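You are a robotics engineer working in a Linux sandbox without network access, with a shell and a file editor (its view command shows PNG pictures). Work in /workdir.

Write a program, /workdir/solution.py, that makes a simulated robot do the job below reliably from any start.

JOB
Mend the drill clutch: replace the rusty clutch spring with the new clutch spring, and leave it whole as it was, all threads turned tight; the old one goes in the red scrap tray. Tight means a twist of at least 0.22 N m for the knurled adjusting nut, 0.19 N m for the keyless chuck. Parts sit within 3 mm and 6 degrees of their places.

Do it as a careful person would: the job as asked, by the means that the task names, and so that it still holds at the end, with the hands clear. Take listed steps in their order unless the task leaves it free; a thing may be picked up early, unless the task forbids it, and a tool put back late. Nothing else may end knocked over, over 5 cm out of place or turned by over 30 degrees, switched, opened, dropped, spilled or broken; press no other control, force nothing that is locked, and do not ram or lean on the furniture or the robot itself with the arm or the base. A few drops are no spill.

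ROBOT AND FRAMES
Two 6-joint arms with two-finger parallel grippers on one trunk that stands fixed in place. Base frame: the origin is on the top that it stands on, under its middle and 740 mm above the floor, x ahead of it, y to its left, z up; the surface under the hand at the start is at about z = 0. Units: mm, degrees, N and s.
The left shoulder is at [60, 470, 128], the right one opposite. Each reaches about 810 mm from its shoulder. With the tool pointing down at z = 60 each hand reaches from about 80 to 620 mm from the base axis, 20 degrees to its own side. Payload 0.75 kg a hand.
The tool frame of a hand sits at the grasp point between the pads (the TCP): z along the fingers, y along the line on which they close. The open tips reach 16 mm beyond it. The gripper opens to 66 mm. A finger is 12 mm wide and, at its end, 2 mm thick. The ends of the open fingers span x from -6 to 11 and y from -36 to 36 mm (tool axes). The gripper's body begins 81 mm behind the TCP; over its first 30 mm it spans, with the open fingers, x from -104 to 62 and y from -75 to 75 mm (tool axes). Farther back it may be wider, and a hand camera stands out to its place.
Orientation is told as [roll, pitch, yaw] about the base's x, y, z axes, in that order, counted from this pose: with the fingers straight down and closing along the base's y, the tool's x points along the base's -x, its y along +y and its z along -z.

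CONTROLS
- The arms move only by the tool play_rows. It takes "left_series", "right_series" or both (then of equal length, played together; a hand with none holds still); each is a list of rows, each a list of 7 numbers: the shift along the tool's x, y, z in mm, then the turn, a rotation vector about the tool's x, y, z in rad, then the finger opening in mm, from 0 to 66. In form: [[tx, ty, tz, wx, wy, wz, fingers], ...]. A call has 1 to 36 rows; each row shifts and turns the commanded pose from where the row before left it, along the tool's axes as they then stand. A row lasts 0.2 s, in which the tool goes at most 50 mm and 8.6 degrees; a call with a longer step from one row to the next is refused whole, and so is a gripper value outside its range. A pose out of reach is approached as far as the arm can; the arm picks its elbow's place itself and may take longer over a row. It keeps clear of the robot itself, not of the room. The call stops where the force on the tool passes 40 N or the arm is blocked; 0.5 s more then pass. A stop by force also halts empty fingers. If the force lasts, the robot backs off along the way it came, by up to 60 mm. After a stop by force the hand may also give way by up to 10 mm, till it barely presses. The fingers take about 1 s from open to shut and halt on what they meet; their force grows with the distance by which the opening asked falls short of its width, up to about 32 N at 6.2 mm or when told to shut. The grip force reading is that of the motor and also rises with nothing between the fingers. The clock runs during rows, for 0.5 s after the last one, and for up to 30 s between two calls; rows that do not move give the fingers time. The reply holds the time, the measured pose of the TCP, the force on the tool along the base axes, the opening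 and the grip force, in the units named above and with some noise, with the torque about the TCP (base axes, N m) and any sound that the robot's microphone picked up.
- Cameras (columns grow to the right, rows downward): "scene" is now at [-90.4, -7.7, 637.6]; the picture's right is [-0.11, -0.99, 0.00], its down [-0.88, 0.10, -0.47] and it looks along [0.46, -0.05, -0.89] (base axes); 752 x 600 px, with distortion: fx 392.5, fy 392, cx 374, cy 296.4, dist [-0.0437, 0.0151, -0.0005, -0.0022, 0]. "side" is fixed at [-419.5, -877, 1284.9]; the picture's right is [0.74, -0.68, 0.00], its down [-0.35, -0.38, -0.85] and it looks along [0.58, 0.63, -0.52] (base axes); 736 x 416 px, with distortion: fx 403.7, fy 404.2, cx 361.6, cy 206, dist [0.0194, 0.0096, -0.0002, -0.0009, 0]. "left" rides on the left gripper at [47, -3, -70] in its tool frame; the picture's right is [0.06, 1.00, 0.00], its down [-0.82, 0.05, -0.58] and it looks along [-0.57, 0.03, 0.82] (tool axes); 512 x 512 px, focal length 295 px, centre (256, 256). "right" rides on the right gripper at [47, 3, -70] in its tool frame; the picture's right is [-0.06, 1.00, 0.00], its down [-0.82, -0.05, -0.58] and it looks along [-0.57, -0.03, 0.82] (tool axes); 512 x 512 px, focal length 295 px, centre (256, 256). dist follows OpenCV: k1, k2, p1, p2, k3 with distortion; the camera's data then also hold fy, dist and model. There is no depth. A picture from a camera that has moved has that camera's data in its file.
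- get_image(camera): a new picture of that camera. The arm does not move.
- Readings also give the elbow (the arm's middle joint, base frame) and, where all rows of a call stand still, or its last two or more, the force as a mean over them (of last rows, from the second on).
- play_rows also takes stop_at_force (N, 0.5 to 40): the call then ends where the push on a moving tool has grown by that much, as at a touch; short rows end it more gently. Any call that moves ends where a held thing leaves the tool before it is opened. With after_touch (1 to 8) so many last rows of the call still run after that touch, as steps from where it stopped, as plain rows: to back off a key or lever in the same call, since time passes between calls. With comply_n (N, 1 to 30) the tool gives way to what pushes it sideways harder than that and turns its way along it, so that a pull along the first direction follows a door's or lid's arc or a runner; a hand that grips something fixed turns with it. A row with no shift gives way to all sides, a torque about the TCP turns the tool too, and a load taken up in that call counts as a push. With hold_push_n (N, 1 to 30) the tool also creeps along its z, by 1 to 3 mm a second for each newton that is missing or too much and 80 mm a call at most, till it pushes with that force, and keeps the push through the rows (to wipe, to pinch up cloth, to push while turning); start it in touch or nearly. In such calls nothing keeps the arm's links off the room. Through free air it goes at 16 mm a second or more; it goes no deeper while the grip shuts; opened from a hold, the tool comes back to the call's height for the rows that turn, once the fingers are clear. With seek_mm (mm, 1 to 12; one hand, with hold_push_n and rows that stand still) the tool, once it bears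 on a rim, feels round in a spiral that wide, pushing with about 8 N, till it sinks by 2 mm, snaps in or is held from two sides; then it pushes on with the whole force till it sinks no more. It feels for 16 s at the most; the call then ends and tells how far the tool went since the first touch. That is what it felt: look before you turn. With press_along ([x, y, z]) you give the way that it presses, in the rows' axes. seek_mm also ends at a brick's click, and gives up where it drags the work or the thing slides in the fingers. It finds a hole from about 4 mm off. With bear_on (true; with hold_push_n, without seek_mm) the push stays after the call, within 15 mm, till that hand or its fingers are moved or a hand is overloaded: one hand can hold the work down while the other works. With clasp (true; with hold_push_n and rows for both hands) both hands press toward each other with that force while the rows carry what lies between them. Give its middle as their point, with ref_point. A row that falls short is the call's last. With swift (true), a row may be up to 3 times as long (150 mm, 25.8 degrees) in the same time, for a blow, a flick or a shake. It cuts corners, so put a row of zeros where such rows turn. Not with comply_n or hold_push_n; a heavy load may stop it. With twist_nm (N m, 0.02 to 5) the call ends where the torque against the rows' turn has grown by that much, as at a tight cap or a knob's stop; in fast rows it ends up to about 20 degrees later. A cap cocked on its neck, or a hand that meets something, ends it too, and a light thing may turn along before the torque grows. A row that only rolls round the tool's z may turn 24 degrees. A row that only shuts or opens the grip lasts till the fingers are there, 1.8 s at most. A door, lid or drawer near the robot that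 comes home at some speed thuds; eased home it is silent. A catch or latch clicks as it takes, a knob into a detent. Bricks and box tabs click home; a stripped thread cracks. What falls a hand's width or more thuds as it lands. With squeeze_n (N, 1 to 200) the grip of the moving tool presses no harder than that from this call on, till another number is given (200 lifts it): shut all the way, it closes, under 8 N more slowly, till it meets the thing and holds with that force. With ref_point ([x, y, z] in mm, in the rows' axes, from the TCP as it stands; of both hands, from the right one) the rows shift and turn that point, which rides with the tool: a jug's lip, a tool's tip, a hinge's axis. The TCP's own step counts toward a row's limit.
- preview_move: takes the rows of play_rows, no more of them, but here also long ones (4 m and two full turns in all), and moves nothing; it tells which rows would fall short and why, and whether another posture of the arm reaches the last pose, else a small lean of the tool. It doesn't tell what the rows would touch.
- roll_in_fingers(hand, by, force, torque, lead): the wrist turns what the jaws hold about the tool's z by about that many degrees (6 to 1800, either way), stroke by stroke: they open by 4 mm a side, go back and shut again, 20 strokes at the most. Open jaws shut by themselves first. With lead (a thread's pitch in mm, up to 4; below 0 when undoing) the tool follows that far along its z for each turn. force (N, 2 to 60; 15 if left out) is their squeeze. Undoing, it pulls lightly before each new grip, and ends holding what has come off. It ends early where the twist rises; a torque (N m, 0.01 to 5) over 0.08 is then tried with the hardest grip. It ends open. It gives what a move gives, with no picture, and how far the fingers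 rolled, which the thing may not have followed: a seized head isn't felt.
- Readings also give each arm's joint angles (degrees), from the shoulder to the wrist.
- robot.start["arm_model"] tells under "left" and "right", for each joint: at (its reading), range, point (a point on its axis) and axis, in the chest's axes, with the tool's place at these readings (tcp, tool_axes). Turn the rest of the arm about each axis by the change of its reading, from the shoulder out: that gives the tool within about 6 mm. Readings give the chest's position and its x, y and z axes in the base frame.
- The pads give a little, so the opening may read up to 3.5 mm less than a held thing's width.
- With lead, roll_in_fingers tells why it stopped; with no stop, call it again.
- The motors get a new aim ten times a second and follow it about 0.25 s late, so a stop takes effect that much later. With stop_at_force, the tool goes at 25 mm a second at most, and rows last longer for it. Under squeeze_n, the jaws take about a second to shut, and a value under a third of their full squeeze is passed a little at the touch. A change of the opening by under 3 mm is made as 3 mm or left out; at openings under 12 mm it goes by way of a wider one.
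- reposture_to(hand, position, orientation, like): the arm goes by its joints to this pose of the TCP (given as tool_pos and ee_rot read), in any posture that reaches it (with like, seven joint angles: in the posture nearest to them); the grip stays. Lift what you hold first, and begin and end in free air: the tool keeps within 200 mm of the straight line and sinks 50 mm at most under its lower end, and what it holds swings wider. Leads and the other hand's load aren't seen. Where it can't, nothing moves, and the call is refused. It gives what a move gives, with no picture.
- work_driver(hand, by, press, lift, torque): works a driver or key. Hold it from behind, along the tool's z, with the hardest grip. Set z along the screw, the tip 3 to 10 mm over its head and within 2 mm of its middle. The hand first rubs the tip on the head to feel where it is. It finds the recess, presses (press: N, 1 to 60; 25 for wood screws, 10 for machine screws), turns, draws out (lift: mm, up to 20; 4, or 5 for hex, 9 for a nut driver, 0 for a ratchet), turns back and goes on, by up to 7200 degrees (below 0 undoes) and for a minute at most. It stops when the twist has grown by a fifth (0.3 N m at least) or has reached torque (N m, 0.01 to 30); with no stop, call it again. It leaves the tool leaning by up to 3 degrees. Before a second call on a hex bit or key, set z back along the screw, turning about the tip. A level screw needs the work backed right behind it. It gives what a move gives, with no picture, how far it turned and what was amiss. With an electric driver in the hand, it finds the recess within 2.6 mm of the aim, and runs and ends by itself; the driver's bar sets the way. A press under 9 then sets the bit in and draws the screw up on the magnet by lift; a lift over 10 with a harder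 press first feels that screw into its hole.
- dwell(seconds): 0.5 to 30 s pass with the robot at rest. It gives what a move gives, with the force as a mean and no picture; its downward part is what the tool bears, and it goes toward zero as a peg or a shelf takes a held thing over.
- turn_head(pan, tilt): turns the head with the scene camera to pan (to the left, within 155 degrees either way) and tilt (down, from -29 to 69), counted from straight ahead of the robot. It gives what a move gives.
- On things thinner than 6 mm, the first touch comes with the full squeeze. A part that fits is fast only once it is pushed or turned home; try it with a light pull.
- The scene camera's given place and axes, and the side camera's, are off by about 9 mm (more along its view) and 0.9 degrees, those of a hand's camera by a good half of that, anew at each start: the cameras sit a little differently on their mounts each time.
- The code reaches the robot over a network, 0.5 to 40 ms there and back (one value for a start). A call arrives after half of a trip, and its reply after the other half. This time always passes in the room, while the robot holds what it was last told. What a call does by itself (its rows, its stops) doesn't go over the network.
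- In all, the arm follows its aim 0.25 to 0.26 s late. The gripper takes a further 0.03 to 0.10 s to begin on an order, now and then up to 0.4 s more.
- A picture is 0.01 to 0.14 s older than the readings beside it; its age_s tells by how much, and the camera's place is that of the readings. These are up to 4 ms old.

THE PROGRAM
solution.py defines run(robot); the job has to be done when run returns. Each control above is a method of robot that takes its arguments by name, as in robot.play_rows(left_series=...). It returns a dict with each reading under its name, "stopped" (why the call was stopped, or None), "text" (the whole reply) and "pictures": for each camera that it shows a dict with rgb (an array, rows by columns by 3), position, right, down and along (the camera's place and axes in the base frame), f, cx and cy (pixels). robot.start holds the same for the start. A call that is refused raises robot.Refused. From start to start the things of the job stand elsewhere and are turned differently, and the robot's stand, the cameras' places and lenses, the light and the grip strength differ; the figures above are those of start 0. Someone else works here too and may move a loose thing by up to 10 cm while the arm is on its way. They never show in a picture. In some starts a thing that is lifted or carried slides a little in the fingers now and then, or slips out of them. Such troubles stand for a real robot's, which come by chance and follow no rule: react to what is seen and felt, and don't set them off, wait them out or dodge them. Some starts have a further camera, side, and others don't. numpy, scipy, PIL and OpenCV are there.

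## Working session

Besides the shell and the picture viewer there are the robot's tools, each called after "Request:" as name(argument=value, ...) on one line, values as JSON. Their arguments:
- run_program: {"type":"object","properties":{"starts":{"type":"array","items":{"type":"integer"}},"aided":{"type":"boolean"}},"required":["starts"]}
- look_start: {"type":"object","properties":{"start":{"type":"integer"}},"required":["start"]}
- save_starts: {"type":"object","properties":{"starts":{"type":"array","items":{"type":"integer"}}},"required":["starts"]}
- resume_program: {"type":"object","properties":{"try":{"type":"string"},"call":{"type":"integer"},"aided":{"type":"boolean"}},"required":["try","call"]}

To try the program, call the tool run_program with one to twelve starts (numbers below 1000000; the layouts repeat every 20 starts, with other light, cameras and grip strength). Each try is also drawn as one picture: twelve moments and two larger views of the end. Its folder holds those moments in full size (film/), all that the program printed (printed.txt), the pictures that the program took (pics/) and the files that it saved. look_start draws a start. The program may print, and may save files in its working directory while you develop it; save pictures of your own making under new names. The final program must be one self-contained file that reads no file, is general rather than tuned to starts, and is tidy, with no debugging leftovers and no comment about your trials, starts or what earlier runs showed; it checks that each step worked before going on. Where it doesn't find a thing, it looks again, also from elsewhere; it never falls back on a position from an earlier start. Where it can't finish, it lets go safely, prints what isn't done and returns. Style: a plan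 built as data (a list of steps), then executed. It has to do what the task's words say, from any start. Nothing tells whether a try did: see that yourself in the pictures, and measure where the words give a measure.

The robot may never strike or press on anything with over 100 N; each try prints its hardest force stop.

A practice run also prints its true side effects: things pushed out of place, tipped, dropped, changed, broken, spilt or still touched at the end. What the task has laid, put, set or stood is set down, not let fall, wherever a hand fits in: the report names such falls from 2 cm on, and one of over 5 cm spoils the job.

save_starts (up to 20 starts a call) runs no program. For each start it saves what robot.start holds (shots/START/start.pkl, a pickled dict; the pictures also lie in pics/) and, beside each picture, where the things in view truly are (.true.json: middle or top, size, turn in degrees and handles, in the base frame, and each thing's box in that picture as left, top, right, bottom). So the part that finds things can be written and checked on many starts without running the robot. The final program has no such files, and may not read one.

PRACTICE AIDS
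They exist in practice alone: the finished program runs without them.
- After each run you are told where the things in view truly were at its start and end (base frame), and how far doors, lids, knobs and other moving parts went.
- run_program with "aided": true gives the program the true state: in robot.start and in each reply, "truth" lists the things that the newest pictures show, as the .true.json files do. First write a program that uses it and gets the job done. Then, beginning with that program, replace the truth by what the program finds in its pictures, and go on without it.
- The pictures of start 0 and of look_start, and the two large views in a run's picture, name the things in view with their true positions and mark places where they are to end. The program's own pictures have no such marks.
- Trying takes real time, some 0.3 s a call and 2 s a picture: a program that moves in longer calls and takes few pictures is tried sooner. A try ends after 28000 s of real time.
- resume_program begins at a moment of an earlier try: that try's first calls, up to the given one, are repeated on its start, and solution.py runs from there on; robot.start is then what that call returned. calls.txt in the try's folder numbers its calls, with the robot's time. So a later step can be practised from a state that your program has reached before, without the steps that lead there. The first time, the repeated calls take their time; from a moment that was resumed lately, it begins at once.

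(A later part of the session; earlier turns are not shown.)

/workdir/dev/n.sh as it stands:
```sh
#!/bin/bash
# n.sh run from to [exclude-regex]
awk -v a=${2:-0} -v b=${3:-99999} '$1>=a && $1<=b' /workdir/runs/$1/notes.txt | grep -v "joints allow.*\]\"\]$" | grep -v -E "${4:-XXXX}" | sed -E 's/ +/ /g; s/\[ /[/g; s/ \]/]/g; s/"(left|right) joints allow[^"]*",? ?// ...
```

```bash
cd /workdir; W=150 dev/n.sh 043_start51 235 380 "drill [0-9]|tray|resting|settle|spot|match|hold|fingers|TRUTH|move" | cut -c1-190 | head -40
```

```text
 237.5 c136 p24 roll left 160.32 160.10 [169.9 96.9 163.9] [-0.1 -0.1 -0. 0. -0.1 0.2] w 38.50 T -0.01
 240.9 c138 p24 roll left 0 0.10 [169.3 97.1 164.6] [-0. -0.1 0. -0.1 -0.3 -0.1] w 59.50 T -0.02
 245.6 c144 p25 roll left 29.51 29.30 [169.8 95.2 168.1] [0. 0.2 -0.2 0.2 -0.1 0.2] w 38.50 T 0.01
 247.9 c147 p26 ===== set the nut aside
 247.9 c147 p26 roomiest left -0.84 3.94 [270.6 511.8 4.4] roll 59.52 lean -0.70 fall 0.00
 261.6 c155 p28 FLIPPING
 266.5 c158 p29 found adjusting nut 1.90 [267. 510. 6.] 180.00 0.00
 266.5 c158 p29 roomiest left 367.19 1.59 [268.9 515.6 9.1] roll 61.52 lean 50.00 fall 180.00
 275.1 c160 p30 found adjusting nut 1.79 [267. 506.5 6.] 180.00 0.00
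 286.4 c165 p31 found adjusting nut 1.92 [267. 509.2 6.] 180.00 0.00
 286.4 c165 p31 roomiest left 367.18 1.59 [268.9 514.9 9.1] roll 61.52 lean 50.00 fall 180.00
 295.4 c167 p32 found adjusting nut 1.78 [268. 506.2 6.] 180.00 0.00
 305.6 c172 p33 found adjusting nut 1.92 [267.5 508.7 6.] 180.00 0.00
 305.6 c172 p33 roomiest left 409.44 3.18 [267.5 509.4 2.4] roll -103.04 lean -30.00 fall 180.00
 312.7 c174 p34 found adjusting nut 1.96 [267.5 508.2 6.] 180.00 0.00
 319.8 c182 p36 TEXT ['stopped in row 4 (left hand): the held thing left the tool; the commanded pose is now the measured one']
 319.8 c182 p36 MISHAP the left arm was stopped: stopped in row 4 (left hand): the held thing left the tool; the commanded pose is now the measured on
 329.0 c187 p37 found adjusting nut 1.91 [266.7 508.9 6.] 0.00 0.00
 329.0 c187 p37 roomiest left 2.84 2.78 [269.7 508.7 2.] roll -14.79 lean -0.00 fall 0.00
 332.7 c189 p38 MISHAP the adjusting nut is no longer where it was
 335.7 c191 p39 found adjusting nut 1.78 [178.1 548.3 6.] 0.00 0.00
 335.7 c191 p39 roomiest left 49.16 2.27 [172. 549.4 7.1] roll 136.17 lean 40.00 fall 0.00
 344.2 c192 p39 TEXT ["left hand out of reach, approached as far as the arm can: row 34 (row 34: the arm would meet the robot's body; short by 15.0 mm
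 344.2 c192 p39 MISHAP the left arm was stopped: out of reach
 352.4 c195 p40 found adjusting nut 1.94 [177.3 548.3 6.] 0.00 0.00
 352.4 c195 p40 roomiest left 47.65 1.50 [172.6 552.2 7.1] roll 106.62 lean 40.00 fall 0.00
 360.3 c196 p40 TEXT ["left hand out of reach, approached as far as the arm can: row 32 (row 32: the arm would meet the robot's body; short by 6.0 mm 
 360.3 c196 p40 MISHAP the left arm was stopped: out of reach
 368.3 c199 p41 found adjusting nut 1.95 [177.3 548.3 6.] 0.00 0.00
 368.3 c199 p41 roomiest left 47.65 1.34 [179.4 542.5 7.1] roll -106.62 lean 40.00 fall 0.00
 376.2 c200 p41 TEXT ["left hand out of reach, approached as far as the arm can: row 32 (row 32: the arm would meet the robot's body; short by 4.0 mm 
 376.2 c200 p41 MISHAP the left arm was stopped: out of reach
 377.0 c201 p41 MISHAP the left arm does not reach [178. 542. 318.]
 377.0 c201 p41 MISHAP the left arm does not reach [178. 542. 318.]
 377.0 c201 p41 MISHAP the left arm does not reach [178. 542. 318.]
 377.0 c201 p41 MISHAP the left arm does not reach [178. 542. 318.]
 377.0 c201 p41 MISHAP the left arm does not reach [178. 542. 318.]
 377.0 c201 p41 MISHAP the left arm does not reach [178. 542. 318.]
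 377.0 c201 p41 MISHAP the left arm does not reach [178. 542. 318.]
```

```bash
cd /workdir; wc -l src/*.py; cat src/a_geom.py src/b_models.py
```

```text
  170 src/a_geom.py
  132 src/b_models.py
  280 src/c_vision.py
  386 src/d_arm.py
  271 src/e_cell.py
  544 src/f_job.py
 1783 total
"""Replace the clutch spring of a drill that stands clamped with its chuck upward.

The drill's plate and clamps are the landmark: every hand picture that shows them refines a
model of that arm and its camera. Lengths are in mm, joint angles in degrees, and poses are
4 x 4 matrices in the base frame.
"""
from dataclasses import dataclass
from itertools import product

import cv2
import numpy as np
from scipy.spatial import ConvexHull, cKDTree
from scipy.spatial.transform import Rotation


class Failure(Exception):
    """A step cannot be finished."""


class Mishap(Failure):
    """A step went wrong in a way that a new attempt may mend."""


# ---------------------------------------------------------------- geometry

UP = np.array([0.0, 0.0, 1.0])
FINGERS_DOWN = np.diag([-1.0, 1.0, -1.0])


def pose(rot=np.eye(3), pos=(0, 0, 0)):
    out = np.eye(4)
    out[:3, :3], out[:3, 3] = rot, pos
    return out


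def shift(x=0.0, y=0.0, z=0.0):
    return pose(pos=(x, y, z))


def turn(axes, degrees):
    return pose(Rotation.from_euler(axes, degrees, degrees=True).as_matrix())


def about(point, rotation):
    return shift(*point) @ rotation @ shift(*-point)


def from_axes(axes, pos):
    return pose(Rotation.from_matrix(np.transpose(axes)).as_matrix(), pos)


def inverse(frame):
    return pose(frame[:3, :3].T, -frame[:3, :3].T @ frame[:3, 3])


def apply(frame, points):
    return np.asarray(points, float) @ frame[:3, :3].T + frame[:3, 3]


def motion(step):
    """The pose for a shift followed by a rotation vector."""
    return pose(Rotation.from_rotvec(step[3:]).as_matrix(), step[:3])


def step_between(first, second):
    change = inverse(first) @ second
    return np.r_[change[:3, 3], Rotation.from_matrix(change[:3, :3]).as_rotvec()]


def adjoint(frame):
    rot = frame[:3, :3]
    return np.block([[rot, np.cross(frame[:3, 3], rot.T).T], [np.zeros((3, 3)), rot]])


def bearing(vector):
    return np.degrees(np.arctan2(vector[1], vector[0]))


def heading(frame):
    """The direction of a frame about the vertical, taken from its y axis."""
    return bearing(frame[:3, 1]) - 90


def fall(frame):
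    """How far a part is tipped over, from 0 when upright to 180 when on its head."""
    return np.degrees(np.arccos(np.clip(frame[2, 2], -1, 1)))


def merit(pair):
    return pair[0]


def wrap(degrees):
    return (degrees + 180) % 360 - 180


def apart(first, second):
    """The horizontal distance between points."""
    return np.linalg.norm((first - second)[..., :2], axis=-1)


def at_height(point, z):
    return np.r_[point[:2], z]


def ramp(value, zero, one):
    return np.clip((value - zero) / (one - zero), 0, 1)


def grid(*ranges):
    return np.array(list(product(*ranges)), float)


def circle(radius, z, count=36):
    angle = np.arange(count) * 2 * np.pi / count
    return np.c_[radius * np.cos(angle), radius * np.sin(angle), np.full(count, z)]


def lathe(*profile):
    return np.vstack([circle(radius, z) for radius, z in profile])


def block(xs, ys, zs, corner=0.0):
    """The vertices of a box with rounded upright edges and a chamfered top."""
    angles = np.radians(np.add.outer([0, 90, 180, 270], [0, 30, 60, 90])).ravel()
    rays = np.c_[np.cos(angles), np.sin(angles)]
    (x0, x1), (y0, y1) = np.add(xs, [corner, -corner]), np.add(ys, [corner, -corner])
    centres = np.repeat([[x1, y1], [x0, y1], [x0, y0], [x1, y0]], 4, axis=0)
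    levels = (zs[0], corner), (zs[1] - 1, corner), (zs[1], corner - 1)
    return np.vstack([np.c_[centres + radius * rays, np.full(16, z)] for z, radius in levels])


class Solid:
    """A convex body, with the colours on both sides of its outline if that is to be traced."""

    def __init__(self, vertices, colours=None):
        self.vertices, self.colours = np.asarray(vertices, float), colours
        self.faces = np.unique(ConvexHull(self.vertices).equations.round(4), axis=0)

    def hides(self, eye, points, grow=1.0):
        gap = self.faces[:, :3] @ eye + self.faces[:, 3] - grow
        rate = (points - eye) @ self.faces[:, :3].T
        crossing = -gap / np.where(np.abs(rate) < 1e-9, 1e-9, rate)
        enters = np.where(rate < 0, crossing, 0).max(1)
        leaves = np.where(rate < 0, np.inf, crossing).min(1)
        return (enters < leaves) & (enters < 0.985)

    def distance(self, points):
        """The least that points may lie away from the body."""
        return (points @ self.faces[:, :3].T + self.faces[:, 3]).max(-1)

    def outline(self, eye, spacing):
        """Points and tangents on the silhouette, the given angle apart as seen from the eye."""
        rays = self.vertices - eye
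        rays /= np.linalg.norm(rays, axis=1)[:, None]
        ahead = rays.mean(0) / np.linalg.norm(rays.mean(0))
        across = np.cross(ahead, np.eye(3)[np.abs(ahead).argmin()])
        flat = np.c_[rays @ across, rays @ np.cross(ahead, across)]
        flat /= np.maximum(rays @ ahead, 0.02)[:, None]
        first = cv2.convexHull((1000 * flat).astype(np.float32), returnPoints=False).ravel()
        second = np.roll(first, -1)
        lengths = np.linalg.norm(rays[first] - rays[second], axis=1)
        starts = np.r_[0, np.cumsum(lengths)]
        along = np.arange(spacing / 2, starts[-1], spacing)
        side = np.searchsorted(starts, along) - 1
        tangents = self.vertices[second[side]] - self.vertices[first[side]]
        share = (along - starts[side]) / lengths[side]
        return self.vertices[first[side]] + tangents * share[:, None], tangents


# ---------------------------------------------------------------- what the things look like

# The drill's own frame has its origin on the bench under the spindle, and x along the handle.
DRILL = [
    Solid(block((-57.3, 193.5), (-70.3, 70.3), (0, 9.8), 4.9), ('grey', 'green')),
    Solid(block((-21.6, 21.6), (37.5, 50.9), (9.8, 91.7), 1.5), ('blue', 'not blue')),
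    Solid(block((-21.6, 21.6), (-50.9, -37.5), (9.8, 91.7), 1.5), ('blue', 'not blue')),
    Solid(lathe((26, 15), (31, 60), (31.5, 110), (26, 134))),
    Solid(lathe((21, 134), (7, 183))),
    Solid(block((20, 146), (-19, 19), (40, 92), 3)),
    Solid(block((30, 58), (-8, 8), (90, 112), 3)),
    Solid(block((141, 176), (-34, 34), (10, 122), 8)),
]
CLUTCH = Solid(lathe((26.5, 134), (26.5, 173), (21, 219), (12, 232), (5, 237)))
PLATE_TOP, SPINDLE_TOP = 9.8, 183.0
EDGE_BIAS = {'grey': 0.7, 'blue': 0.6, 'plain': 0.0}

# Marks are groups of points and the colour that a picture should show there.
DRILL_MARKS = [
    ('red', grid([158], [-18, 18], [75, 105])),
    ('red', grid([-12, 12], [0], [95, 112])),
    ('blue', grid([-10, 10], [-44, 44], [60, 84])),
    ('grey', grid([-44, 45, 90, 135, 180], [-58, 58], [10])),
    ('green', np.r_[grid([-45, 20, 90, 180], [-88, 88], [0]), grid([-75, 212], [-50, 50], [0])]),
    ('plain', grid([0], [0], [155, 175, 200, 222])),
]


@dataclass(eq=False)
class Tray:
    name: str
    colour: str
    size: tuple

    def __post_init__(self):
        x, y, z = np.divide(self.size, [2, 2, 1])
        level = (z + TRAY_FLOOR) / 2
        self.body = Solid(block((-x, x), (-y, y), (0, z), 2))
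        walls = [((-x, x), (s * y, s * (y - 3))) for s in (1, -1)]
        walls += [((s * x, s * (x - 3)), (-y, y)) for s in (1, -1)]
        self.solids = [Solid(grid(xs, ys, (0, z))) for xs, ys in walls]
        self.marks = [
            (self.colour, grid([10 - x, 0, x - 10], [10 - y, 0, y - 10], [level])),
            ('not ' + self.colour, np.r_[grid([-x - 15, x + 15], [10 - y, 0, y - 10], [level]),
                                         grid([10 - x, 0, x - 10], [-y - 15, y + 15], [level])]),
            ('green', grid([-x - 18, x + 18], [-y - 18, y + 18], [0])),
        ]


BENCH = grid(np.arange(-200, 801, 10), np.arange(-800, 801, 10), [0])
TRAY_FLOOR = 4.0
SCRAP_TRAY = Tray('scrap tray', 'red', (110, 130, 25))
SPARES_TRAY = Tray('spares tray', 'blue', (90, 110, 12))
TRAYS = SCRAP_TRAY, SPARES_TRAY

# The foot of the robot's camera mast, and the mast with the space under it, in the base frame.
MAST = [Solid(lathe((50, 0), (50, 120)) - [10, 0, 0]),
        Solid(np.r_[lathe((28, 0), (28, 120)) - [10, 0, 0], lathe((28, 0), (28, 580)) - [170, 0, 0]])]

WIDE_OPEN = 66.0

# One finger's silhouette in the tool frame, with y counted from its pad.
FINGER = np.array([[-19.75, 5.1, -35], [-1.14, -0.09, 16], [9.16, 0.11, 16], [14.6, 16, -15]])
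FINGER_BODY = Solid([*FINGER[1:3], [-33, 8.7, -70], [23, 41, -64], [-36, 70, -70], [23, 70, -70]])


def hand_points(closed, opened):
    """Points on the hand and on the way of its fingers, with the room that each of them needs."""
    def both(*spans):
        return np.r_[spans, np.negative(spans)] / 2

    ways = both(closed + 2, (closed + opened) / 2, opened + 3)
    return np.r_[grid([-4, 1, 6, 11], ways, [16, 8], [3]),
                 grid([-10, 1, 12], both(opened + 20), [0], [4]),
                 grid([-20, 0, 20], both(opened + 10, opened + 52), [-35], [6]),
                 grid(np.linspace(-104, 70, 7), np.linspace(-75, 75, 6), [-78, -120], [10]),
                 grid([-45, 45], [-45, 45], [-160, -210], [10])]


@dataclass(eq=False)
class Part:
    """A round part, described upright with its foot at the origin."""
    name: str
    colour: str
    profile: tuple          # (radius, z) of its outside
    rims: tuple             # (radius, z) of the circles that show as edges
    face: tuple             # radius and z of a band on its top
    seat: float             # z of its foot when the drill is whole
    entered: float          # z of its foot when it lies loose on the spindle
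    tips: float             # z of the fingertips on it while it is carried
    turning_tips: float = 0
    squeeze: float = 40
    vagueness: float = 3    # how far off its height may look in a picture
    likeness: float = 1.3   # the merit from which a thing on the bench is taken for it
    slides: tuple = ((4, 0.6, 4, 4), (8, 0.6, 14, 16))  # its small and large shifts in a grip
    pitch: float = 0
    tight: float = 0
    telltales: tuple = ()   # colour, radius, z and weight of the bands that tell its ends apart

    def __post_init__(self):
        self.body = Solid(lathe(*self.profile))
        self.solids = [self.body]
        self.radius, self.height = np.max(self.profile, axis=0)
        self.middle = self.height / 2 * UP
        self.turned_over = about(self.middle, turn('y', 180))
        self.opening = min(WIDE_OPEN, 2 * self.radius + 20)
        around = self.radius + 4 + self.height / 6
        self.marks = [(self.colour, circle(*self.face, 16)),
                      ('not ' + self.colour, circle(around, self.height / 2, 16)),
                      ('not ' + self.colour, circle(around + 6, self.height / 2, 16))]

    def resting(self, fall, direction=0.0):
        """Its pose on a floor with its middle over the origin, tipped over toward a direction."""
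        tipped = turn('yz', [fall, direction]) @ shift(*-self.middle)
        return shift(z=-apply(tipped, self.body.vertices)[:, 2].min()) @ tipped


CHUCK = Part('chuck', 'dark', ((20, 0), (20.8, 17), (20.8, 44), (11, 58), (5, 63)),
             ((20, 0), (19, 45.5), (11, 58)), (17, 20),
             seat=174, entered=179, tips=14, turning_tips=14, pitch=1.27, tight=0.19,
             telltales=(('light', 16, 51.5, 0.2),))
COLLAR = Part('collar', 'dark', ((26.5, 0), (26.5, 35), (26, 39)),
              ((26.3, 0), (26, 39), (9, 39)), (17, 39), seat=134, entered=135, tips=6,
              telltales=(('light', 27, 6.5, 0.8), ('black', 17, 0, 0.2), ('black', 17, 39, -0.2)))
NUT = Part('adjusting nut', 'brass', ((19.8, 0), (19.8, 12)),
           ((19.6, 0), (19.6, 12), (11.5, 12)), (15.5, 12),
           seat=156, entered=168, tips=2, turning_tips=-3, pitch=2, tight=0.22)
OLD_SPRING, NEW_SPRING = (
    Part(name, colour, ((16, 0), (16, 15)), ((15.6, 1), (15.5, 14.3), (13, 14.3)), (14.3, 14),
         seat=140, entered=140, tips=3, squeeze=15, vagueness=6, likeness=1.1,
         slides=((1, 0.6, 1, 0), (1, 0.6, 12, 0)))
    for name, colour in (('rusty spring', 'rust'), ('new spring', 'plain')))
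```

```bash
cd /workdir; cat src/c_vision.py
```

```text
# ---------------------------------------------------------------- pictures

GOOD_MATCH = 0.3


class Picture:
    """A picture with its colours balanced on the green mat and sorted into classes."""

    def __init__(self, data):
        rgb = np.asarray(data['rgb'], np.float32).copy()
        red, green, blue = rgb[::3, ::3].reshape(-1, 3).T
        mat = (green > 1.5 * red) & (green > 1.08 * blue) & (green > 45)
        if mat.sum() > 500:
            rgb *= np.float32([54, 110, 88]) / np.median(np.c_[red, green, blue][mat], axis=0)
        red, green, blue = cv2.split(cv2.GaussianBlur(rgb, (0, 0), 0.7))
        cool, bluish = (green - red) / (green + red + 12), (blue - green) / (blue + green + 12)
        brightness = (red + green + blue) / 3
        plain = ramp(np.abs(cool), 0.2, 0.13) * ramp(np.abs(bluish), 0.16, 0.1)
        classes = {
            'green': ramp(cool, 0.13, 0.2) * ramp(bluish, 0.02, -0.03),
            'blue': ramp(bluish, 0.09, 0.16) * ramp(cool, 0.05, 0.12),
            'red': ramp(cool, -0.28, -0.38),
            'brass': ramp(bluish, -0.2, -0.3) * ramp(cool, -0.3, -0.22),
            'rust': ramp(cool, -0.12, -0.18) * ramp(cool, -0.46, -0.38),
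            'plain': plain,
            'grey': plain * ramp(brightness, 60, 80),
            'dark': plain * ramp(brightness, 125, 105),
            'light': ramp(brightness, 80, 130),
            'black': ramp(brightness, 32, 22),
        }
        classes['coloured'] = np.max([classes[name] for name in ('green', 'blue', 'red')], axis=0)
        self.classes = {**classes, **{'not ' + name: 1 - c for name, c in classes.items()}}
        self.rgb, self.cool = rgb, cool
        self.size = np.array(rgb.shape[1::-1])
        self.focal = float(data['f'])
        self.centre = np.array([data['cx'], data['cy']]) - 0.5
        self.pose = from_axes([data['right'], data['down'], data['along']], data['position'])
        self.blockers = []  # solids in front of the scene, each with its pose in camera axes
        self.clear = np.ones(rgb.shape[:2], bool)

    def project(self, points):
        """Pixels of points that are given in the camera's axes."""
        flat = np.clip(points[..., :2] / np.maximum(points[..., 2:], 1e-3), -3, 3)
        return self.centre + self.focal * flat

    def within(self, pixels):
        return ((pixels > 3) & (pixels < self.size - 4)).all(-1)

    def sample(self, image, pixels):
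        """Interpolate an image at a table of pixels."""
        return cv2.remap(image, pixels.astype(np.float32), None, cv2.INTER_LINEAR,
                         borderMode=cv2.BORDER_REPLICATE)

    def share(self, colour, points):
        """How far each group of points in the base frame shows a colour; unseen ones add doubt."""
        pixels = self.project(apply(inverse(self.pose), points))
        x, y = np.moveaxis(np.clip(pixels.round().astype(int), 0, self.size - 1), -1, 0)
        seen = self.within(pixels) & self.clear[y, x]
        return np.average(np.where(seen, self.classes[colour][y, x], 0.3), axis=-1,
                          weights=np.where(seen, 1, 0.25))

    def mask(self, blockers):
        """Rule out the pixels that these solids cover."""
        pixels = grid(*(np.arange(2, length, 4) for length in self.size))
        far = 1000 * np.c_[(pixels - self.centre) / self.focal, np.ones(len(pixels))]
        coarse = self.unblocked(far, blockers).reshape(self.size[0] // 4, -1).T
        self.clear &= coarse.repeat(4, axis=0).repeat(4, axis=1)

    def unblocked(self, points, blockers=None):
        free = self.within(self.project(points))
        for solid, frame in blockers or self.blockers:
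            back = np.linalg.inv(frame)
            free &= ~solid.hides(back[:3, 3], apply(back, points), 1.5)
        return free

    def normals(self, points, tangents):
        along = self.project(points + 1e-3 * tangents) - self.project(points)
        return along[:, ::-1] * [1, -1] / (np.linalg.norm(along, axis=1)[:, None] + 1e-12)

    def trace(self, pixels, normals, colours, reach):
        """Find the border of two colours along each normal; tell where, and whether it is."""
        offsets = np.arange(-reach - 4, reach + 5)
        lines = pixels[:, None] + normals[:, None] * offsets[:, None]
        inner, outer = (self.sample(self.classes[colour], lines) for colour in colours)
        gate = ((inner[:, :-8] + inner[:, 1:-7] + inner[:, 2:-6])
                * (outer[:, 6:-2] + outer[:, 7:-1] + outer[:, 8:]) / 9)
        shades = self.sample(self.rgb, lines)
        jump = np.linalg.norm(shades[:, 5:-3] - shades[:, 3:-5], axis=2)
        jump /= jump.max(1, keepdims=True) + 1e-6
        merit = (gate > 0.6) * (gate + 0.5 * jump) * (1 - 0.3 * np.abs(offsets[4:-4]) / reach)
        found = pixels + normals * offsets[4:-4][merit.argmax(1)][:, None]
        image = 100 * self.cool if colours[0] == 'grey' else self.rgb
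        for _ in range(2):
            lines = found[:, None] + normals[:, None] * np.arange(-3.5, 3.6, 0.5)[:, None]
            shades = np.atleast_3d(self.sample(image, lines))
            shades = shades - shades[:, :3].mean(1, keepdims=True)
            span = shades[:, -3:].mean(1, keepdims=True)
            crossed = np.clip((shades * span).sum(2) / ((span * span).sum(2) + 1e-6), 0, 1)
            found = found + normals * 0.5 * (0.5 - crossed[:, 2:-2]).sum(1, keepdims=True)
        return found - normals * EDGE_BIAS[colours[0]], (merit.max(1) > 0) & self.within(found)

    def edge_tensor(self, blur):
        smooth = cv2.GaussianBlur(np.sqrt(self.rgb), (0, 0), blur)
        dx, dy = (cv2.Sobel(smooth, -1, *order, scale=blur / 8) for order in ((1, 0), (0, 1)))
        return np.dstack([(dx * dx).sum(2), (dx * dy).sum(2), (dy * dy).sum(2)])


def search(picture, marks, places, yaws=(0,)):
    """The score and pose of the best among these places and yaws for a thing's marks."""
    best = 0.0, None
    for yaw in yaws:
        scores = np.mean([picture.share(colour, places[:, None] + apply(turn('z', yaw), points))
                          for colour, points in marks], axis=0)
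        if best[1] is None or scores.max() > best[0]:
            top = places[scores.argmax()]
            alike = (scores > scores.max() - 0.01) & (apart(places, top) < 20)
            best = scores.max(), shift(*places[alike].mean(0)) @ turn('z', yaw)
    return best


def places_near(centre, reach, spacing):
    offsets = np.arange(-reach, reach + spacing / 2, spacing)
    return centre + grid(offsets, offsets, [0])


def fit_outline(picture, body, colour, place, reach, margin):
    """Slide a body till its outline best parts its colour from the rest; returns score and pose."""
    eye = apply(inverse(place), picture.pose[:3, 3])
    spacing = np.ptp(body.vertices[:, 0]) / 10 / np.linalg.norm(eye)
    points, runs = body.outline(eye, spacing)
    out = np.cross(runs, points - eye)
    side = np.sign((out * (points - body.vertices.mean(0))).sum(1))
    out *= (margin * side / np.linalg.norm(out, axis=1))[:, None]
    rot = place[:3, :3]
    marks = [(colour, (points - out) @ rot.T), ('not ' + colour, (points + out) @ rot.T)]
    score, found = search(picture, marks, places_near(place[:3, 3], reach, margin))
    return score, pose(rot, found[:3, 3])


def fit_tray(picture, tray, place):
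    """Refine a tray's place and heading; returns score and pose."""
    for reach, margin, swings in (42, 6, range(0, 180, 10)), (6, 3, range(-6, 7, 2)):
        score, place = max((fit_outline(picture, tray.body, tray.colour, place @ turn('z', swing),
                                        reach, margin) for swing in swings), key=merit)
    return score, place


def drill_curves(picture, camera):
    """The visible outlines of the plate and clamps for a camera in the drill's frame."""
    eye = camera[:3, 3]
    for solid in DRILL:
        if solid.colours:
            points, tangents = solid.outline(eye, 4 / picture.focal)
            seen = picture.unblocked(apply(inverse(camera), points))
            for other in *DRILL, CLUTCH:
                if other is not solid:
                    seen &= ~other.hides(eye, points)
            yield points[seen], tangents[seen], solid.colours


def finger_curves(opening):
    """The outlines of both fingers in the tool frame."""
    shares = np.linspace(0, 0.95, 30), np.linspace(0.2, 0.8, 5), np.linspace(0.08, 1, 22)
    for side in 1, -1:
        corners = (FINGER + [0, opening / 2, 0]) * [1, side, 1]
        for start, run, share in zip(corners, np.diff(corners, axis=0), shares):
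            tangents = np.tile(run * side, (len(share), 1))
            yield start + run * share[:, None], tangents, ('plain', 'coloured')


@dataclass
class Fix:
    """A measured camera pose, its information matrix, and the edge points behind it."""
    camera: np.ndarray
    information: np.ndarray
    support: int
    expected: int


def fit_camera(picture, curves, guess, reaches, spread=(15, 0.1)):
    """Move the camera from a guess till the curves for that camera lie on their edges."""
    prior = np.diag(np.repeat(spread, 3) ** -2.0)
    camera = guess
    for reach in reaches:
        matches, expected = [], 0
        for points, tangents, colours in curves(camera):
            if len(points):
                local = apply(inverse(camera), points)
                normals = picture.normals(local, tangents @ camera[:3, :3])
                found, good = picture.trace(picture.project(local), normals, colours, reach)
                matches.append(np.c_[points, found, normals][good])
                expected += len(points)
        if sum(map(len, matches)) < 12:
            return Fix(guess, np.zeros((6, 6)), 0, expected)
        points, found, normals = np.split(np.vstack(matches), [3, 5], axis=1)
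        for sweep in range(5):
            local = apply(inverse(camera), points)
            miss = ((picture.project(local) - found) * normals).sum(1)
            slope = np.c_[normals, -(normals * local[:, :2]).sum(1) / local[:, 2]]
            slope *= picture.focal / local[:, 2:]
            jacobian = -np.c_[slope, np.cross(local, slope)]
            weight = (1 + (miss / max(0.6, reach / (2 + sweep))) ** 2) ** -2 * 40 / (1 + reach ** 2)
            information = jacobian.T @ (jacobian * weight[:, None])
            pull = jacobian.T @ (weight * miss) + prior @ step_between(guess, camera)
            camera = camera @ motion(-np.linalg.solve(information + prior, pull))
    return Fix(camera, information, int((np.abs(miss) < 1).sum()), expected)


def fit_camera_widely(picture, curves, guess, swing):
    """Fit from several guesses, turned by up to swing (rad), and keep the best supported."""
    turns = (0, 0), (swing, 0), (-swing, 0), (0, swing), (0, -swing)
    return max((fit_camera(picture, curves, guess @ motion(np.r_[0, 0, 0, by, 0]),
                           (24, 16, 10, 6, 4, 3)) for by in turns), key=lambda fix: fix.support)


def fit_part(picture, part, guess, slack):
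    """Match a part's rims and outline near a guess of its pose in the camera's axes.

    slack limits the search along the part's x, y and z, and in degrees about its y.
    Returns the mean edge strength (0 to 1) and the pose.
    """
    slack = np.array(slack, float)
    pixel = np.linalg.norm(guess[:3, 3]) / picture.focal
    best, reach, quality = np.zeros(4), slack, 0.0
    for blur in 2.4, 1.4, 0.9:
        placed = guess @ shift(*best[:3]) @ turn('y', best[3])
        eye = inverse(placed)[:3, 3]
        points = np.vstack([circle(radius, z, 48) for radius, z in part.rims])
        tangents = np.cross(UP, points)
        seen = ~part.body.hides(eye, points, -0.7)
        flanks, runs = part.body.outline(eye, 0.02)
        steep = np.abs(runs[:, 2]) > 5
        points, tangents = np.r_[points[seen], flanks[steep]], np.r_[tangents[seen], runs[steep]]
        seen = picture.unblocked(apply(placed, points))
        if seen.sum() < 20:
            return 0.0, guess
        points = points[seen]
        nx, ny = picture.normals(apply(placed, points), tangents[seen] @ placed[:3, :3].T).T
        across, along = np.c_[nx * nx, 2 * nx * ny, ny * ny], np.c_[ny * ny, -2 * nx * ny, nx * nx]
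        spacing = blur ** 1.5 * pixel * np.array([0.8, 0.8, 1.2, 2.5])
        counts = np.minimum(np.ceil(reach / spacing), 20)
        trials = best + grid(*(np.arange(-n, n + 1) for n in counts)) * reach / np.maximum(counts, 1)
        tensor, scores = picture.edge_tensor(blur), []
        for batch in np.array_split(trials, len(trials) // 1000 + 1):
            rots = Rotation.from_rotvec(np.radians(batch[:, 3:]) * [0, 1, 0]).as_matrix()
            moved = points @ rots.transpose(0, 2, 1) + batch[:, None, :3]
            edges = picture.sample(tensor, picture.project(apply(guess, moved)))
            strong, weak = (np.sqrt(np.abs((edges * way).sum(2))) for way in (across, along))
            strength = np.maximum(strong - weak, 0)
            scores.append((strength / (strength + 0.4)).mean(1))
        scores = np.concatenate(scores)
        favoured = scores - 0.01 * ((trials / np.maximum(slack, 1)) ** 2).sum(1)
        best, quality = trials[favoured.argmax()], scores[favoured.argmax()]
        reach = np.minimum(slack, 1.3 * spacing)
    return quality, guess @ shift(*best[:3]) @ turn('y', best[3])


def fit_resting(picture, part, near):
    """The merit and pose of a loose part near a place, be it upright, lying or on its head."""
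    def rated(place, reach, margin):
        score, place = fit_outline(picture, part.body, part.colour, place, reach, margin)
        eye = apply(inverse(place), picture.pose[:3, 3])
        for colour, radius, z, weight in part.telltales:
            band = circle(radius, z, 90)
            seen = ~part.body.hides(eye, band, -0.7)
            if seen.any():
                score += weight * seen.mean() * picture.share(colour, apply(place, band[seen]))
        return score, place

    results = []
    for tipped in (0, 90, 180) if part.telltales else (0, 90):
        directions, swings = (range(0, 360, 15), range(-10, 11, 4)) if tipped == 90 else ([0], [0])
        _, place = max((rated(shift(*near) @ part.resting(tipped, direction), 15 + part.height / 2, 3)
                        for direction in directions), key=merit)
        score, place = max((rated(about(apply(place, part.middle), turn('z', swing)) @ place, 3, 1.5)
                            for swing in swings), key=merit)
        quality, _ = fit_part(picture, part, inverse(picture.pose) @ place, (2, 2, 2, 0))
        results.append((score + quality, place))
    note('resting', part.name, [round(float(r[0]), 2) for r in results]) #DEV
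    return max(results, key=merit)
```

```bash
cd /workdir; cat src/d_arm.py
```

```text
# ---------------------------------------------------------------- the arms

MOVING_JOINTS = [0, 1, 3, 4, 5, 6]
FINGERTIPS = np.array([0.0, 0.0, 16.0])
STRETCH = 598.0  # the longest useful distance from shoulder to wrist
ROLL_LIMIT = 172.0
WRIST_LIMITS = np.array([110, 121])
STIFFNESS = np.array([3000, 3700, 3500, 3000, 4000, np.inf])  # N mm per degree

# The arm model's unknowns: joint offsets, the shoulder's place and lean, the camera's mount.
MODEL_SPREAD = np.r_[7, 2, 2, 5, 2, 3, 70, 70, 4, np.radians([0.6, 0.6, 0.3]),
                     4, 4, 4, np.radians([0.6] * 3)]


class Arm:
    """One arm: its true pose as calibrated from pictures, and moves that allow for its play."""

    def __init__(self, cell, side):
        start, sign = cell.robot.start, 1 if side == 'left' else -1
        model = start['arm_model'][side]
        chest = from_axes(start['chest axes'], start['chest position'])
        self.cell, self.side = cell, side
        self.pivots = apply(chest, np.array(model['point'])[MOVING_JOINTS])
        axes = np.array(model['axis'])[MOVING_JOINTS] @ chest[:3, :3].T
        self.signs = np.r_[np.sign(axes[0, 2]), 1, 1, 1, 1, np.sign(axes[5, 2])]
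        self.axes = axes * (self.signs / np.linalg.norm(axes, axis=1))[:, None]
        self.zero = self.signs * np.take(model['at'], MOVING_JOINTS)
        self.zero_tool = chest @ from_axes(model['tool_axes'], model['tcp'])
        self.shoulder = self.pivots[1]
        self.hand_length = np.linalg.norm(self.zero_tool[:3, 3] - self.pivots[4])
        self.design_mount = shift(47.2, -2.9 * sign, -70.2) @ turn('xyz', [-35.1, 0, 90 - 3.45 * sign])
        self.model = np.zeros(18)
        self.drill_fixes, self.finger_fixes = [], []
        self.read(start)
        self.goal, self.aim, self.in_step = self.joints, self.joints, False
        self.trim = np.zeros(3)  # what is added to the command to make up for a load
        self.opening = WIDE_OPEN
        self.part = self.hold = None  # what is in the fingers, and its pose in the tool frame
        self.spin = 0.0  # how far that part is turned against the tool

    # Kinematics

    def forward(self, joints):
        """The nominal tool pose, and its Jacobian in the tool's axes per degree."""
        rots = Rotation.from_rotvec(self.axes * np.radians(joints - self.zero)[:, None]).as_matrix()
        link, axes, pivots = np.eye(4), [], []
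        for rot, axis, pivot in zip(rots, self.axes, self.pivots):
            axes.append(link[:3, :3] @ axis)
            pivots.append(apply(link, pivot))
            link = link @ pose(rot, pivot - rot @ pivot)
        tool = link @ self.zero_tool
        rates = np.cross(axes, tool[:3, 3] - pivots) @ tool[:3, :3], axes @ tool[:3, :3]
        return tool, np.radians(np.hstack(rates).T)

    def backward(self, target, seed):
        joints, scale = np.array(seed, float), np.repeat([1, 200], 3)
        for _ in range(40):
            tool, jacobian = self.forward(joints)
            jacobian *= scale[:, None]
            change = np.linalg.solve(jacobian.T @ jacobian + 1e-3 * np.eye(6),
                                     jacobian.T @ (scale * step_between(tool, target)))
            joints += change * min(1, 12 / (np.abs(change).max() + 1e-9))
            if np.abs(change).max() < 1e-3:
                break
        return joints

    @property
    def stand(self):
        return about(self.shoulder, motion(self.model[6:12]))

    @property
    def mount(self):
        return self.design_mount @ motion(self.model[12:])

    @property
    def tool(self):
        return self.stand @ self.forward(self.joints + self.model[:6])[0]

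    @property
    def base(self):
        """The base frame as the readings of this arm have it."""
        return self.stand @ about(self.shoulder, turn('z', self.model[0]))

    @property
    def foot(self):
        """Where the arm stands on the bench."""
        return at_height(apply(self.stand, self.shoulder), 0)

    @property
    def calibrated(self):
        return len(self.drill_fixes) >= 3 and len(self.finger_fixes) > 0

    @property
    def point(self):
        """What is steered, in the tool frame: the foot of a held part, else the fingertips."""
        return FINGERTIPS if self.part is None else self.hold[:3, 3]

    def azimuth(self, position):
        return bearing(position - self.foot)

    def station(self, azimuth, radius, z):
        return self.foot + apply(turn('z', azimuth), [radius, 0, z])

    def wrist(self, target):
        return apply(inverse(self.stand) @ target, [0, 0, -self.hand_length])

    def reaches(self, target):
        return np.linalg.norm(self.wrist(target) - self.shoulder) < STRETCH

    def posture(self, target):
        """The joint readings for a tool pose, or None if that is too far or bends the wrist too much."""
        if not self.reaches(target):
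            return None
        azimuth = self.azimuth(apply(target, self.point))
        seed = [azimuth, 0, 80, 0, 85, wrap(heading(target) - azimuth)]
        joints = self.backward(inverse(self.stand) @ target, seed) - self.model[:6]
        return joints if (np.abs(joints[3:5]) < WRIST_LIMITS).all() else None

    def can_take(self, target):
        """Whether the arm can take a tool pose, with roll to spare and clear of the robot."""
        joints = self.posture(target)
        if joints is None or abs(joints[5]) > ROLL_LIMIT - 4:
            return False
        hand = apply(self.forward(joints)[0], hand_points(0, WIDE_OPEN)[:, :3])
        return (apart(self.wrist(target), self.shoulder) > 140
                and min(solid.distance(hand).min() for solid in MAST) > 20)

    def underside(self, tool):
        """The height of the lowest point of the hand and its load at a tool pose."""
        points = hand_points(0, WIDE_OPEN)[:, :3]
        if self.part is not None:
            points = np.r_[points, apply(self.hold, self.part.body.vertices)]
        return apply(tool, points)[:, 2].min()

    def upright(self, position, roll=0.0):
        """An upright frame at a position that faces away from the shoulder, but for the roll."""
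        return shift(*position) @ turn('z', self.azimuth(position) + roll)

    def hand_pose(self, tips, roll=0.0, lean=0.0, pad=3.0):
        """The tool pose with the fingertips at a place, so far along their pads or lower edges."""
        return (self.upright(tips, roll) @ turn('y', -lean) @ pose(FINGERS_DOWN)
                @ shift(*-FINGERTIPS) @ shift(x=-pad - lean / 8))

    def carry_pose(self, place):
        """The tool pose that holds the part at a pose."""
        return place @ inverse(self.hold)

    @property
    def slant(self):
        """The lean of the hand at which the held part is upright."""
        return np.degrees(np.arctan2(-self.hold[0, 2], -self.hold[2, 2]))

    def lean_for(self, tips):
        """The least outward lean with which the fingertips reach a place."""
        return next((lean for lean in range(45) if self.reaches(self.hand_pose(tips, 0, lean))), 90)

    def joints_for(self, target):
        """The joint readings for a tool pose, which leans outward if it is out of reach."""
        point = apply(target, self.point)
        pivot = self.upright(point)
        for lean in np.arange(0, 90, 0.5):
            joints = self.posture(pivot @ turn('y', -lean) @ inverse(pivot) @ target)
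            if joints is not None:
                return joints
        raise Mishap(f'the {self.side} arm does not reach {point.round()}')

    # Calibration

    def calibrate(self):
        """Fit the arm's model to all camera fixes, trusting those from like postures most."""
        def weights(fix, mm, degrees):
            floor = np.diag(np.repeat([mm, np.radians(degrees)], 3) ** -2.0)
            return floor - floor @ np.linalg.solve(fix.information + floor, floor)

        for _ in range(3):
            terms, mount, stand = [], self.mount, self.stand
            for fix in self.finger_fixes:
                terms.append((np.eye(6, 18, 12), step_between(mount, fix.camera),
                              weights(fix, 0.3, 0.2)))
            for joints, fix in self.drill_fixes:
                tool, rates = self.forward(joints + self.model[:6])
                camera = stand @ tool @ mount
                unlike = np.linalg.norm((joints - self.joints) * [1, 1, 0.7, 1, 0.7, 0.15])
                jacobian = np.c_[adjoint(inverse(mount)) @ rates,
                                 adjoint(inverse(camera) @ shift(*self.shoulder)), np.eye(6)]
                terms.append((jacobian, step_between(camera, fix.camera),
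                              weights(fix, 0.3 + 0.015 * unlike, 0.07 + 0.003 * unlike)))
            normal, pull = np.diag(MODEL_SPREAD ** -2), -self.model / MODEL_SPREAD ** 2
            for jacobian, miss, weight in terms:
                weight = weight / np.sqrt(1 + miss @ weight @ miss / 12)
                normal += jacobian.T @ weight @ jacobian
                pull += jacobian.T @ weight @ miss
            self.model += np.linalg.solve(normal, pull)

    def look(self):
        """Take a picture, and learn from the fingers and the drill in it."""
        picture = self.cell.picture(self.side)
        if self.part is None and len(self.finger_fixes) < 6:
            self.learn_fingers(picture)
        view = inverse(self.mount)
        picture.blockers = [(FINGER_BODY, view @ np.diag([1, side, 1, 1]) @ shift(y=self.width / 2))
                            for side in (1, -1)]
        if self.part is not None:
            picture.blockers.append((self.part.body, view @ self.hold))
        picture.pose = self.tool @ self.mount
        picture.mask(picture.blockers)
        self.learn_drill(picture)
        picture.pose = self.tool @ self.mount
        del picture.blockers[2:]
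        if self.drill_fixes:
            drill = inverse(picture.pose) @ self.cell.drill
            picture.mask([(solid, drill) for solid in (*DRILL[1:], CLUTCH)])
            self.cell.learn_bench(picture)
        return picture

    def learn_fingers(self, picture):
        def curves(_):
            return finger_curves(self.width)

        if self.finger_fixes:
            fix = fit_camera(picture, curves, self.mount, (8, 5, 3), (4, 0.01))
        else:
            fix = fit_camera(picture, curves, self.mount, (40, 28, 18, 10, 5, 3), (4, 0.01))
        note('finger fix', fix.support) #DEV
        if fix.support > 45:
            self.finger_fixes.append(fix)
            self.calibrate()

    def learn_drill(self, picture):
        def curves(camera):
            return drill_curves(picture, camera)

        cell = self.cell
        if self.drill_fixes:
            fix = fit_camera(picture, curves, inverse(cell.drill) @ picture.pose,
                             (16, 10, 6, 4, 3) if len(self.drill_fixes) < 4 else (7, 4, 3))
        else:
            _, rough = search(picture, DRILL_MARKS, BENCH[::2], range(0, 360, 12))
            _, rough = search(picture, DRILL_MARKS, places_near(rough[:3, 3], 24, 6),
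                              heading(rough) + np.arange(-12, 13, 4))
            note('rough', _, rough[:3, 3], heading(rough)) #DEV
            fix = fit_camera_widely(picture, curves, inverse(rough) @ picture.pose, 0.03)
        note('drill', fix.support, fix.expected, lambda: None if cell.drill is None else fixerr(self, cell.drill @ fix.camera, picture)) #DEV
        if fix.support > 0.55 * fix.expected + (10 if self.calibrated else 20):
            if cell.drill is None:
                level = turn('z', heading(picture.pose @ inverse(fix.camera)))
                origin = picture.pose[:3, 3] - apply(level, fix.camera[:3, 3])
                cell.drill = shift(*origin[:2]) @ level
            fix.camera = cell.drill @ fix.camera
            self.drill_fixes.append((self.joints, fix))
            self.calibrate()

    # Readings and commands

    def read(self, reply):
        told = turn('xyz', reply[self.side + '_ee_rot']) @ pose(FINGERS_DOWN)
        told[:3, 3] = reply[self.side + '_tool_pos']
        angles = np.take(reply[self.side + '_joint angles'], MOVING_JOINTS)
        self.joints = self.backward(told, self.signs * angles)
        self.width = reply[self.side + '_width']
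        self.twist = reply[self.side + '_torque'][2]

    def send(self, rows, **options):
        """Play rows; returns why they were stopped, or None."""
        for first in range(0, len(rows), 36):
            series = np.array(rows[first:first + 36], float).tolist()
            reply = self.cell.call('play_rows', **{self.side + '_series': series}, **options)
            if reply['stopped'] or 'short by' in reply['text']:
                self.goal, self.in_step = self.joints, False
                return reply['stopped'] or 'out of reach'
        return None

    def command(self, aim):
        """Set the commanded posture outright; rows only add to it, and their errors add up."""
        tool = self.forward(aim)[0]
        angles = Rotation.from_matrix(tool[:3, :3] @ FINGERS_DOWN).as_euler('xyz', degrees=True)
        self.in_step = False
        reply = self.cell.call('reposture_to', hand=self.side, position=tool[:3, 3].tolist(),
                               orientation=angles.tolist(),
                               like=np.insert(self.signs * aim, 2, 0).tolist())
        if reply['stopped']:
            raise Mishap(f'the {self.side} arm was stopped: {reply["stopped"]}')
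        self.aim, self.in_step = aim, True

    def get_in_step(self):
        """Make the commanded posture known again after a stop, backing off from the mast if need be."""
        if not self.in_step:
            self.goal, self.trim = self.joints, np.zeros(3)
            try:
                self.command(self.aim_for(self.goal, self.goal))
            except Mishap:
                back = apply(turn('z', self.azimuth(self.tool[:3, 3])), [-15, 0, 0])
                self.send([[*back @ self.tool[:3, :3], 0, 0, 0, self.opening]] * 2)
                raise

    def aim_for(self, goal, now, push=0.0):
        """The command that brings the sagging, sticking joints to a goal and then pushes down."""
        tool, jacobian = self.forward(goal)
        far = (np.linalg.norm((tool[:3, 3] - self.shoulder)[:2]) - 400) / 100
        droop = np.array([0, -0.88 - 0.25 * far, -0.49 - 0.06 * far, 0, 0.04, 0])
        play = np.array([0.19, 0.74 + 0.19 * far, 0.47, 0.2, 0.25, 0.2])
        lead = play * np.clip((goal - now) / [0.05, 0.1, 0.15, 0.08, 0.3, 0.1], -1, 1)
        load = np.degrees(jacobian[:3].T @ (-push * tool[2, :3])) / STIFFNESS
        trim = np.linalg.solve(jacobian, np.r_[self.trim @ tool[:3, :3], 0, 0, 0])
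        aim = goal + droop + lead + load + trim
        aim[5] = np.clip(aim[5], -ROLL_LIMIT, ROLL_LIMIT)
        return aim

    def rows_to(self, aim):
        """The rows from the present command to a new one."""
        first, last = self.forward(self.aim)[0], self.forward(aim)[0]
        count = int(max(np.linalg.norm(last[:3, 3] - first[:3, 3]) / 45,
                        np.abs(aim - self.aim)[3:].sum() / 8,
                        np.degrees(np.linalg.norm(step_between(first, last)[3:])) / 8)) + 1
        tools = [self.forward(joints)[0] for joints in np.linspace(self.aim, aim, count + 1)]
        self.aim = aim
        return [[*step_between(*pair), self.opening] for pair in zip(tools, tools[1:])]

    def between(self, first, second, share):
        """The joints on the way between two postures, with the tool going round the shoulder."""
        x, y, z = np.transpose([self.forward(joints)[0][:3, 3] - self.shoulder
                                for joints in (first, second)])
        radius, angle, height = np.array([np.hypot(x, y), np.unwrap(np.arctan2(y, x)), z]) @ [
            1 - share, share]
        joints = first + (second - first) * share
        tool = self.forward(joints)[0]
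        tool[:3, 3] = self.shoulder + [radius * np.cos(angle), radius * np.sin(angle), height]
        return self.backward(tool, joints)

    def move(self, *targets, pace=30.0, push=0.0):
        """Go through tool poses at a pace in mm a row."""
        self.get_in_step()
        rows, now = [], self.joints
        for target in targets:
            begin, self.goal = now, self.joints_for(target)
            way = self.forward(self.goal)[0][:3, 3] - self.forward(begin)[0][:3, 3]
            count = int(np.linalg.norm(way) / pace) + 1
            for share in np.arange(1, count + 1) / count:
                joints = self.between(begin, self.goal, share)
                rows += self.rows_to(self.aim_for(joints, now, push))
                now = joints
        rows += [[0] * 6 + [self.opening]] * (len(rows) > 2)
        stop = self.send(rows)
        note('move', self.side, len(rows), apply(self.tool, self.point), 'miss', self.miss(target), self.goal - self.joints, stop) #DEV
        if stop:
            raise Mishap(f'the {self.side} arm was stopped: {stop}')

    def miss(self, target):
        return apply(self.tool, self.point) - apply(target, self.point)

    def settle(self, target, within=0.8, height=1.5, tries=4):
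        """Correct the pose in free air till the steered point is on its target."""
        self.goal = self.joints_for(target)
        for _ in range(tries):
            self.command(self.aim_for(self.goal, self.joints))
            miss = self.miss(target)
            note('settle', self.side, apply(self.tool, self.point), 'miss', miss, self.goal - self.joints, 'trim', self.trim) #DEV
            if np.hypot(*miss[:2]) < within and abs(miss[2]) < height:
                break
            self.trim = np.clip(self.trim - 0.4 * miss, -4, 4)

    def roll_to(self, angle, rise=0.0, push=0.0, **options):
        """Turn the wrist joint, anticlockwise from above as it grows; returns why it stopped."""
        self.get_in_step()
        rows = self.rows_to(self.aim_for(self.goal, self.goal, push))
        degrees = angle - self.aim[5]
        count = int(abs(degrees) / 21) + 1
        rows += [[0, 0, -rise / count, 0, 0, -np.radians(degrees / count), self.opening]] * count
        rolled = np.r_[self.goal[:5], angle], np.r_[self.aim[:5], angle]
        self.goal, self.aim = (self.backward(self.forward(joints)[0] @ shift(z=-rise), joints)
                               for joints in rolled)
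        stop = self.send(rows, **options)
        note('roll', self.side, angle, round(self.joints[5], 1), apply(self.tool, self.point), self.goal - self.joints, 'w', self.width, 'T', self.twist, stop) #DEV
        return stop

    def relax(self):
        """Stop pressing on anything, without moving."""
        self.get_in_step()
        self.goal = self.joints
        self.send(self.rows_to(self.aim_for(self.goal, self.goal)))

    def fingers(self, opening, **options):
        if opening != self.opening:
            self.opening = opening
            self.send([[0] * 6 + [opening]], **options)
            note('fingers', opening, self.width, apply(self.tool, FINGERTIPS)) #DEV
```

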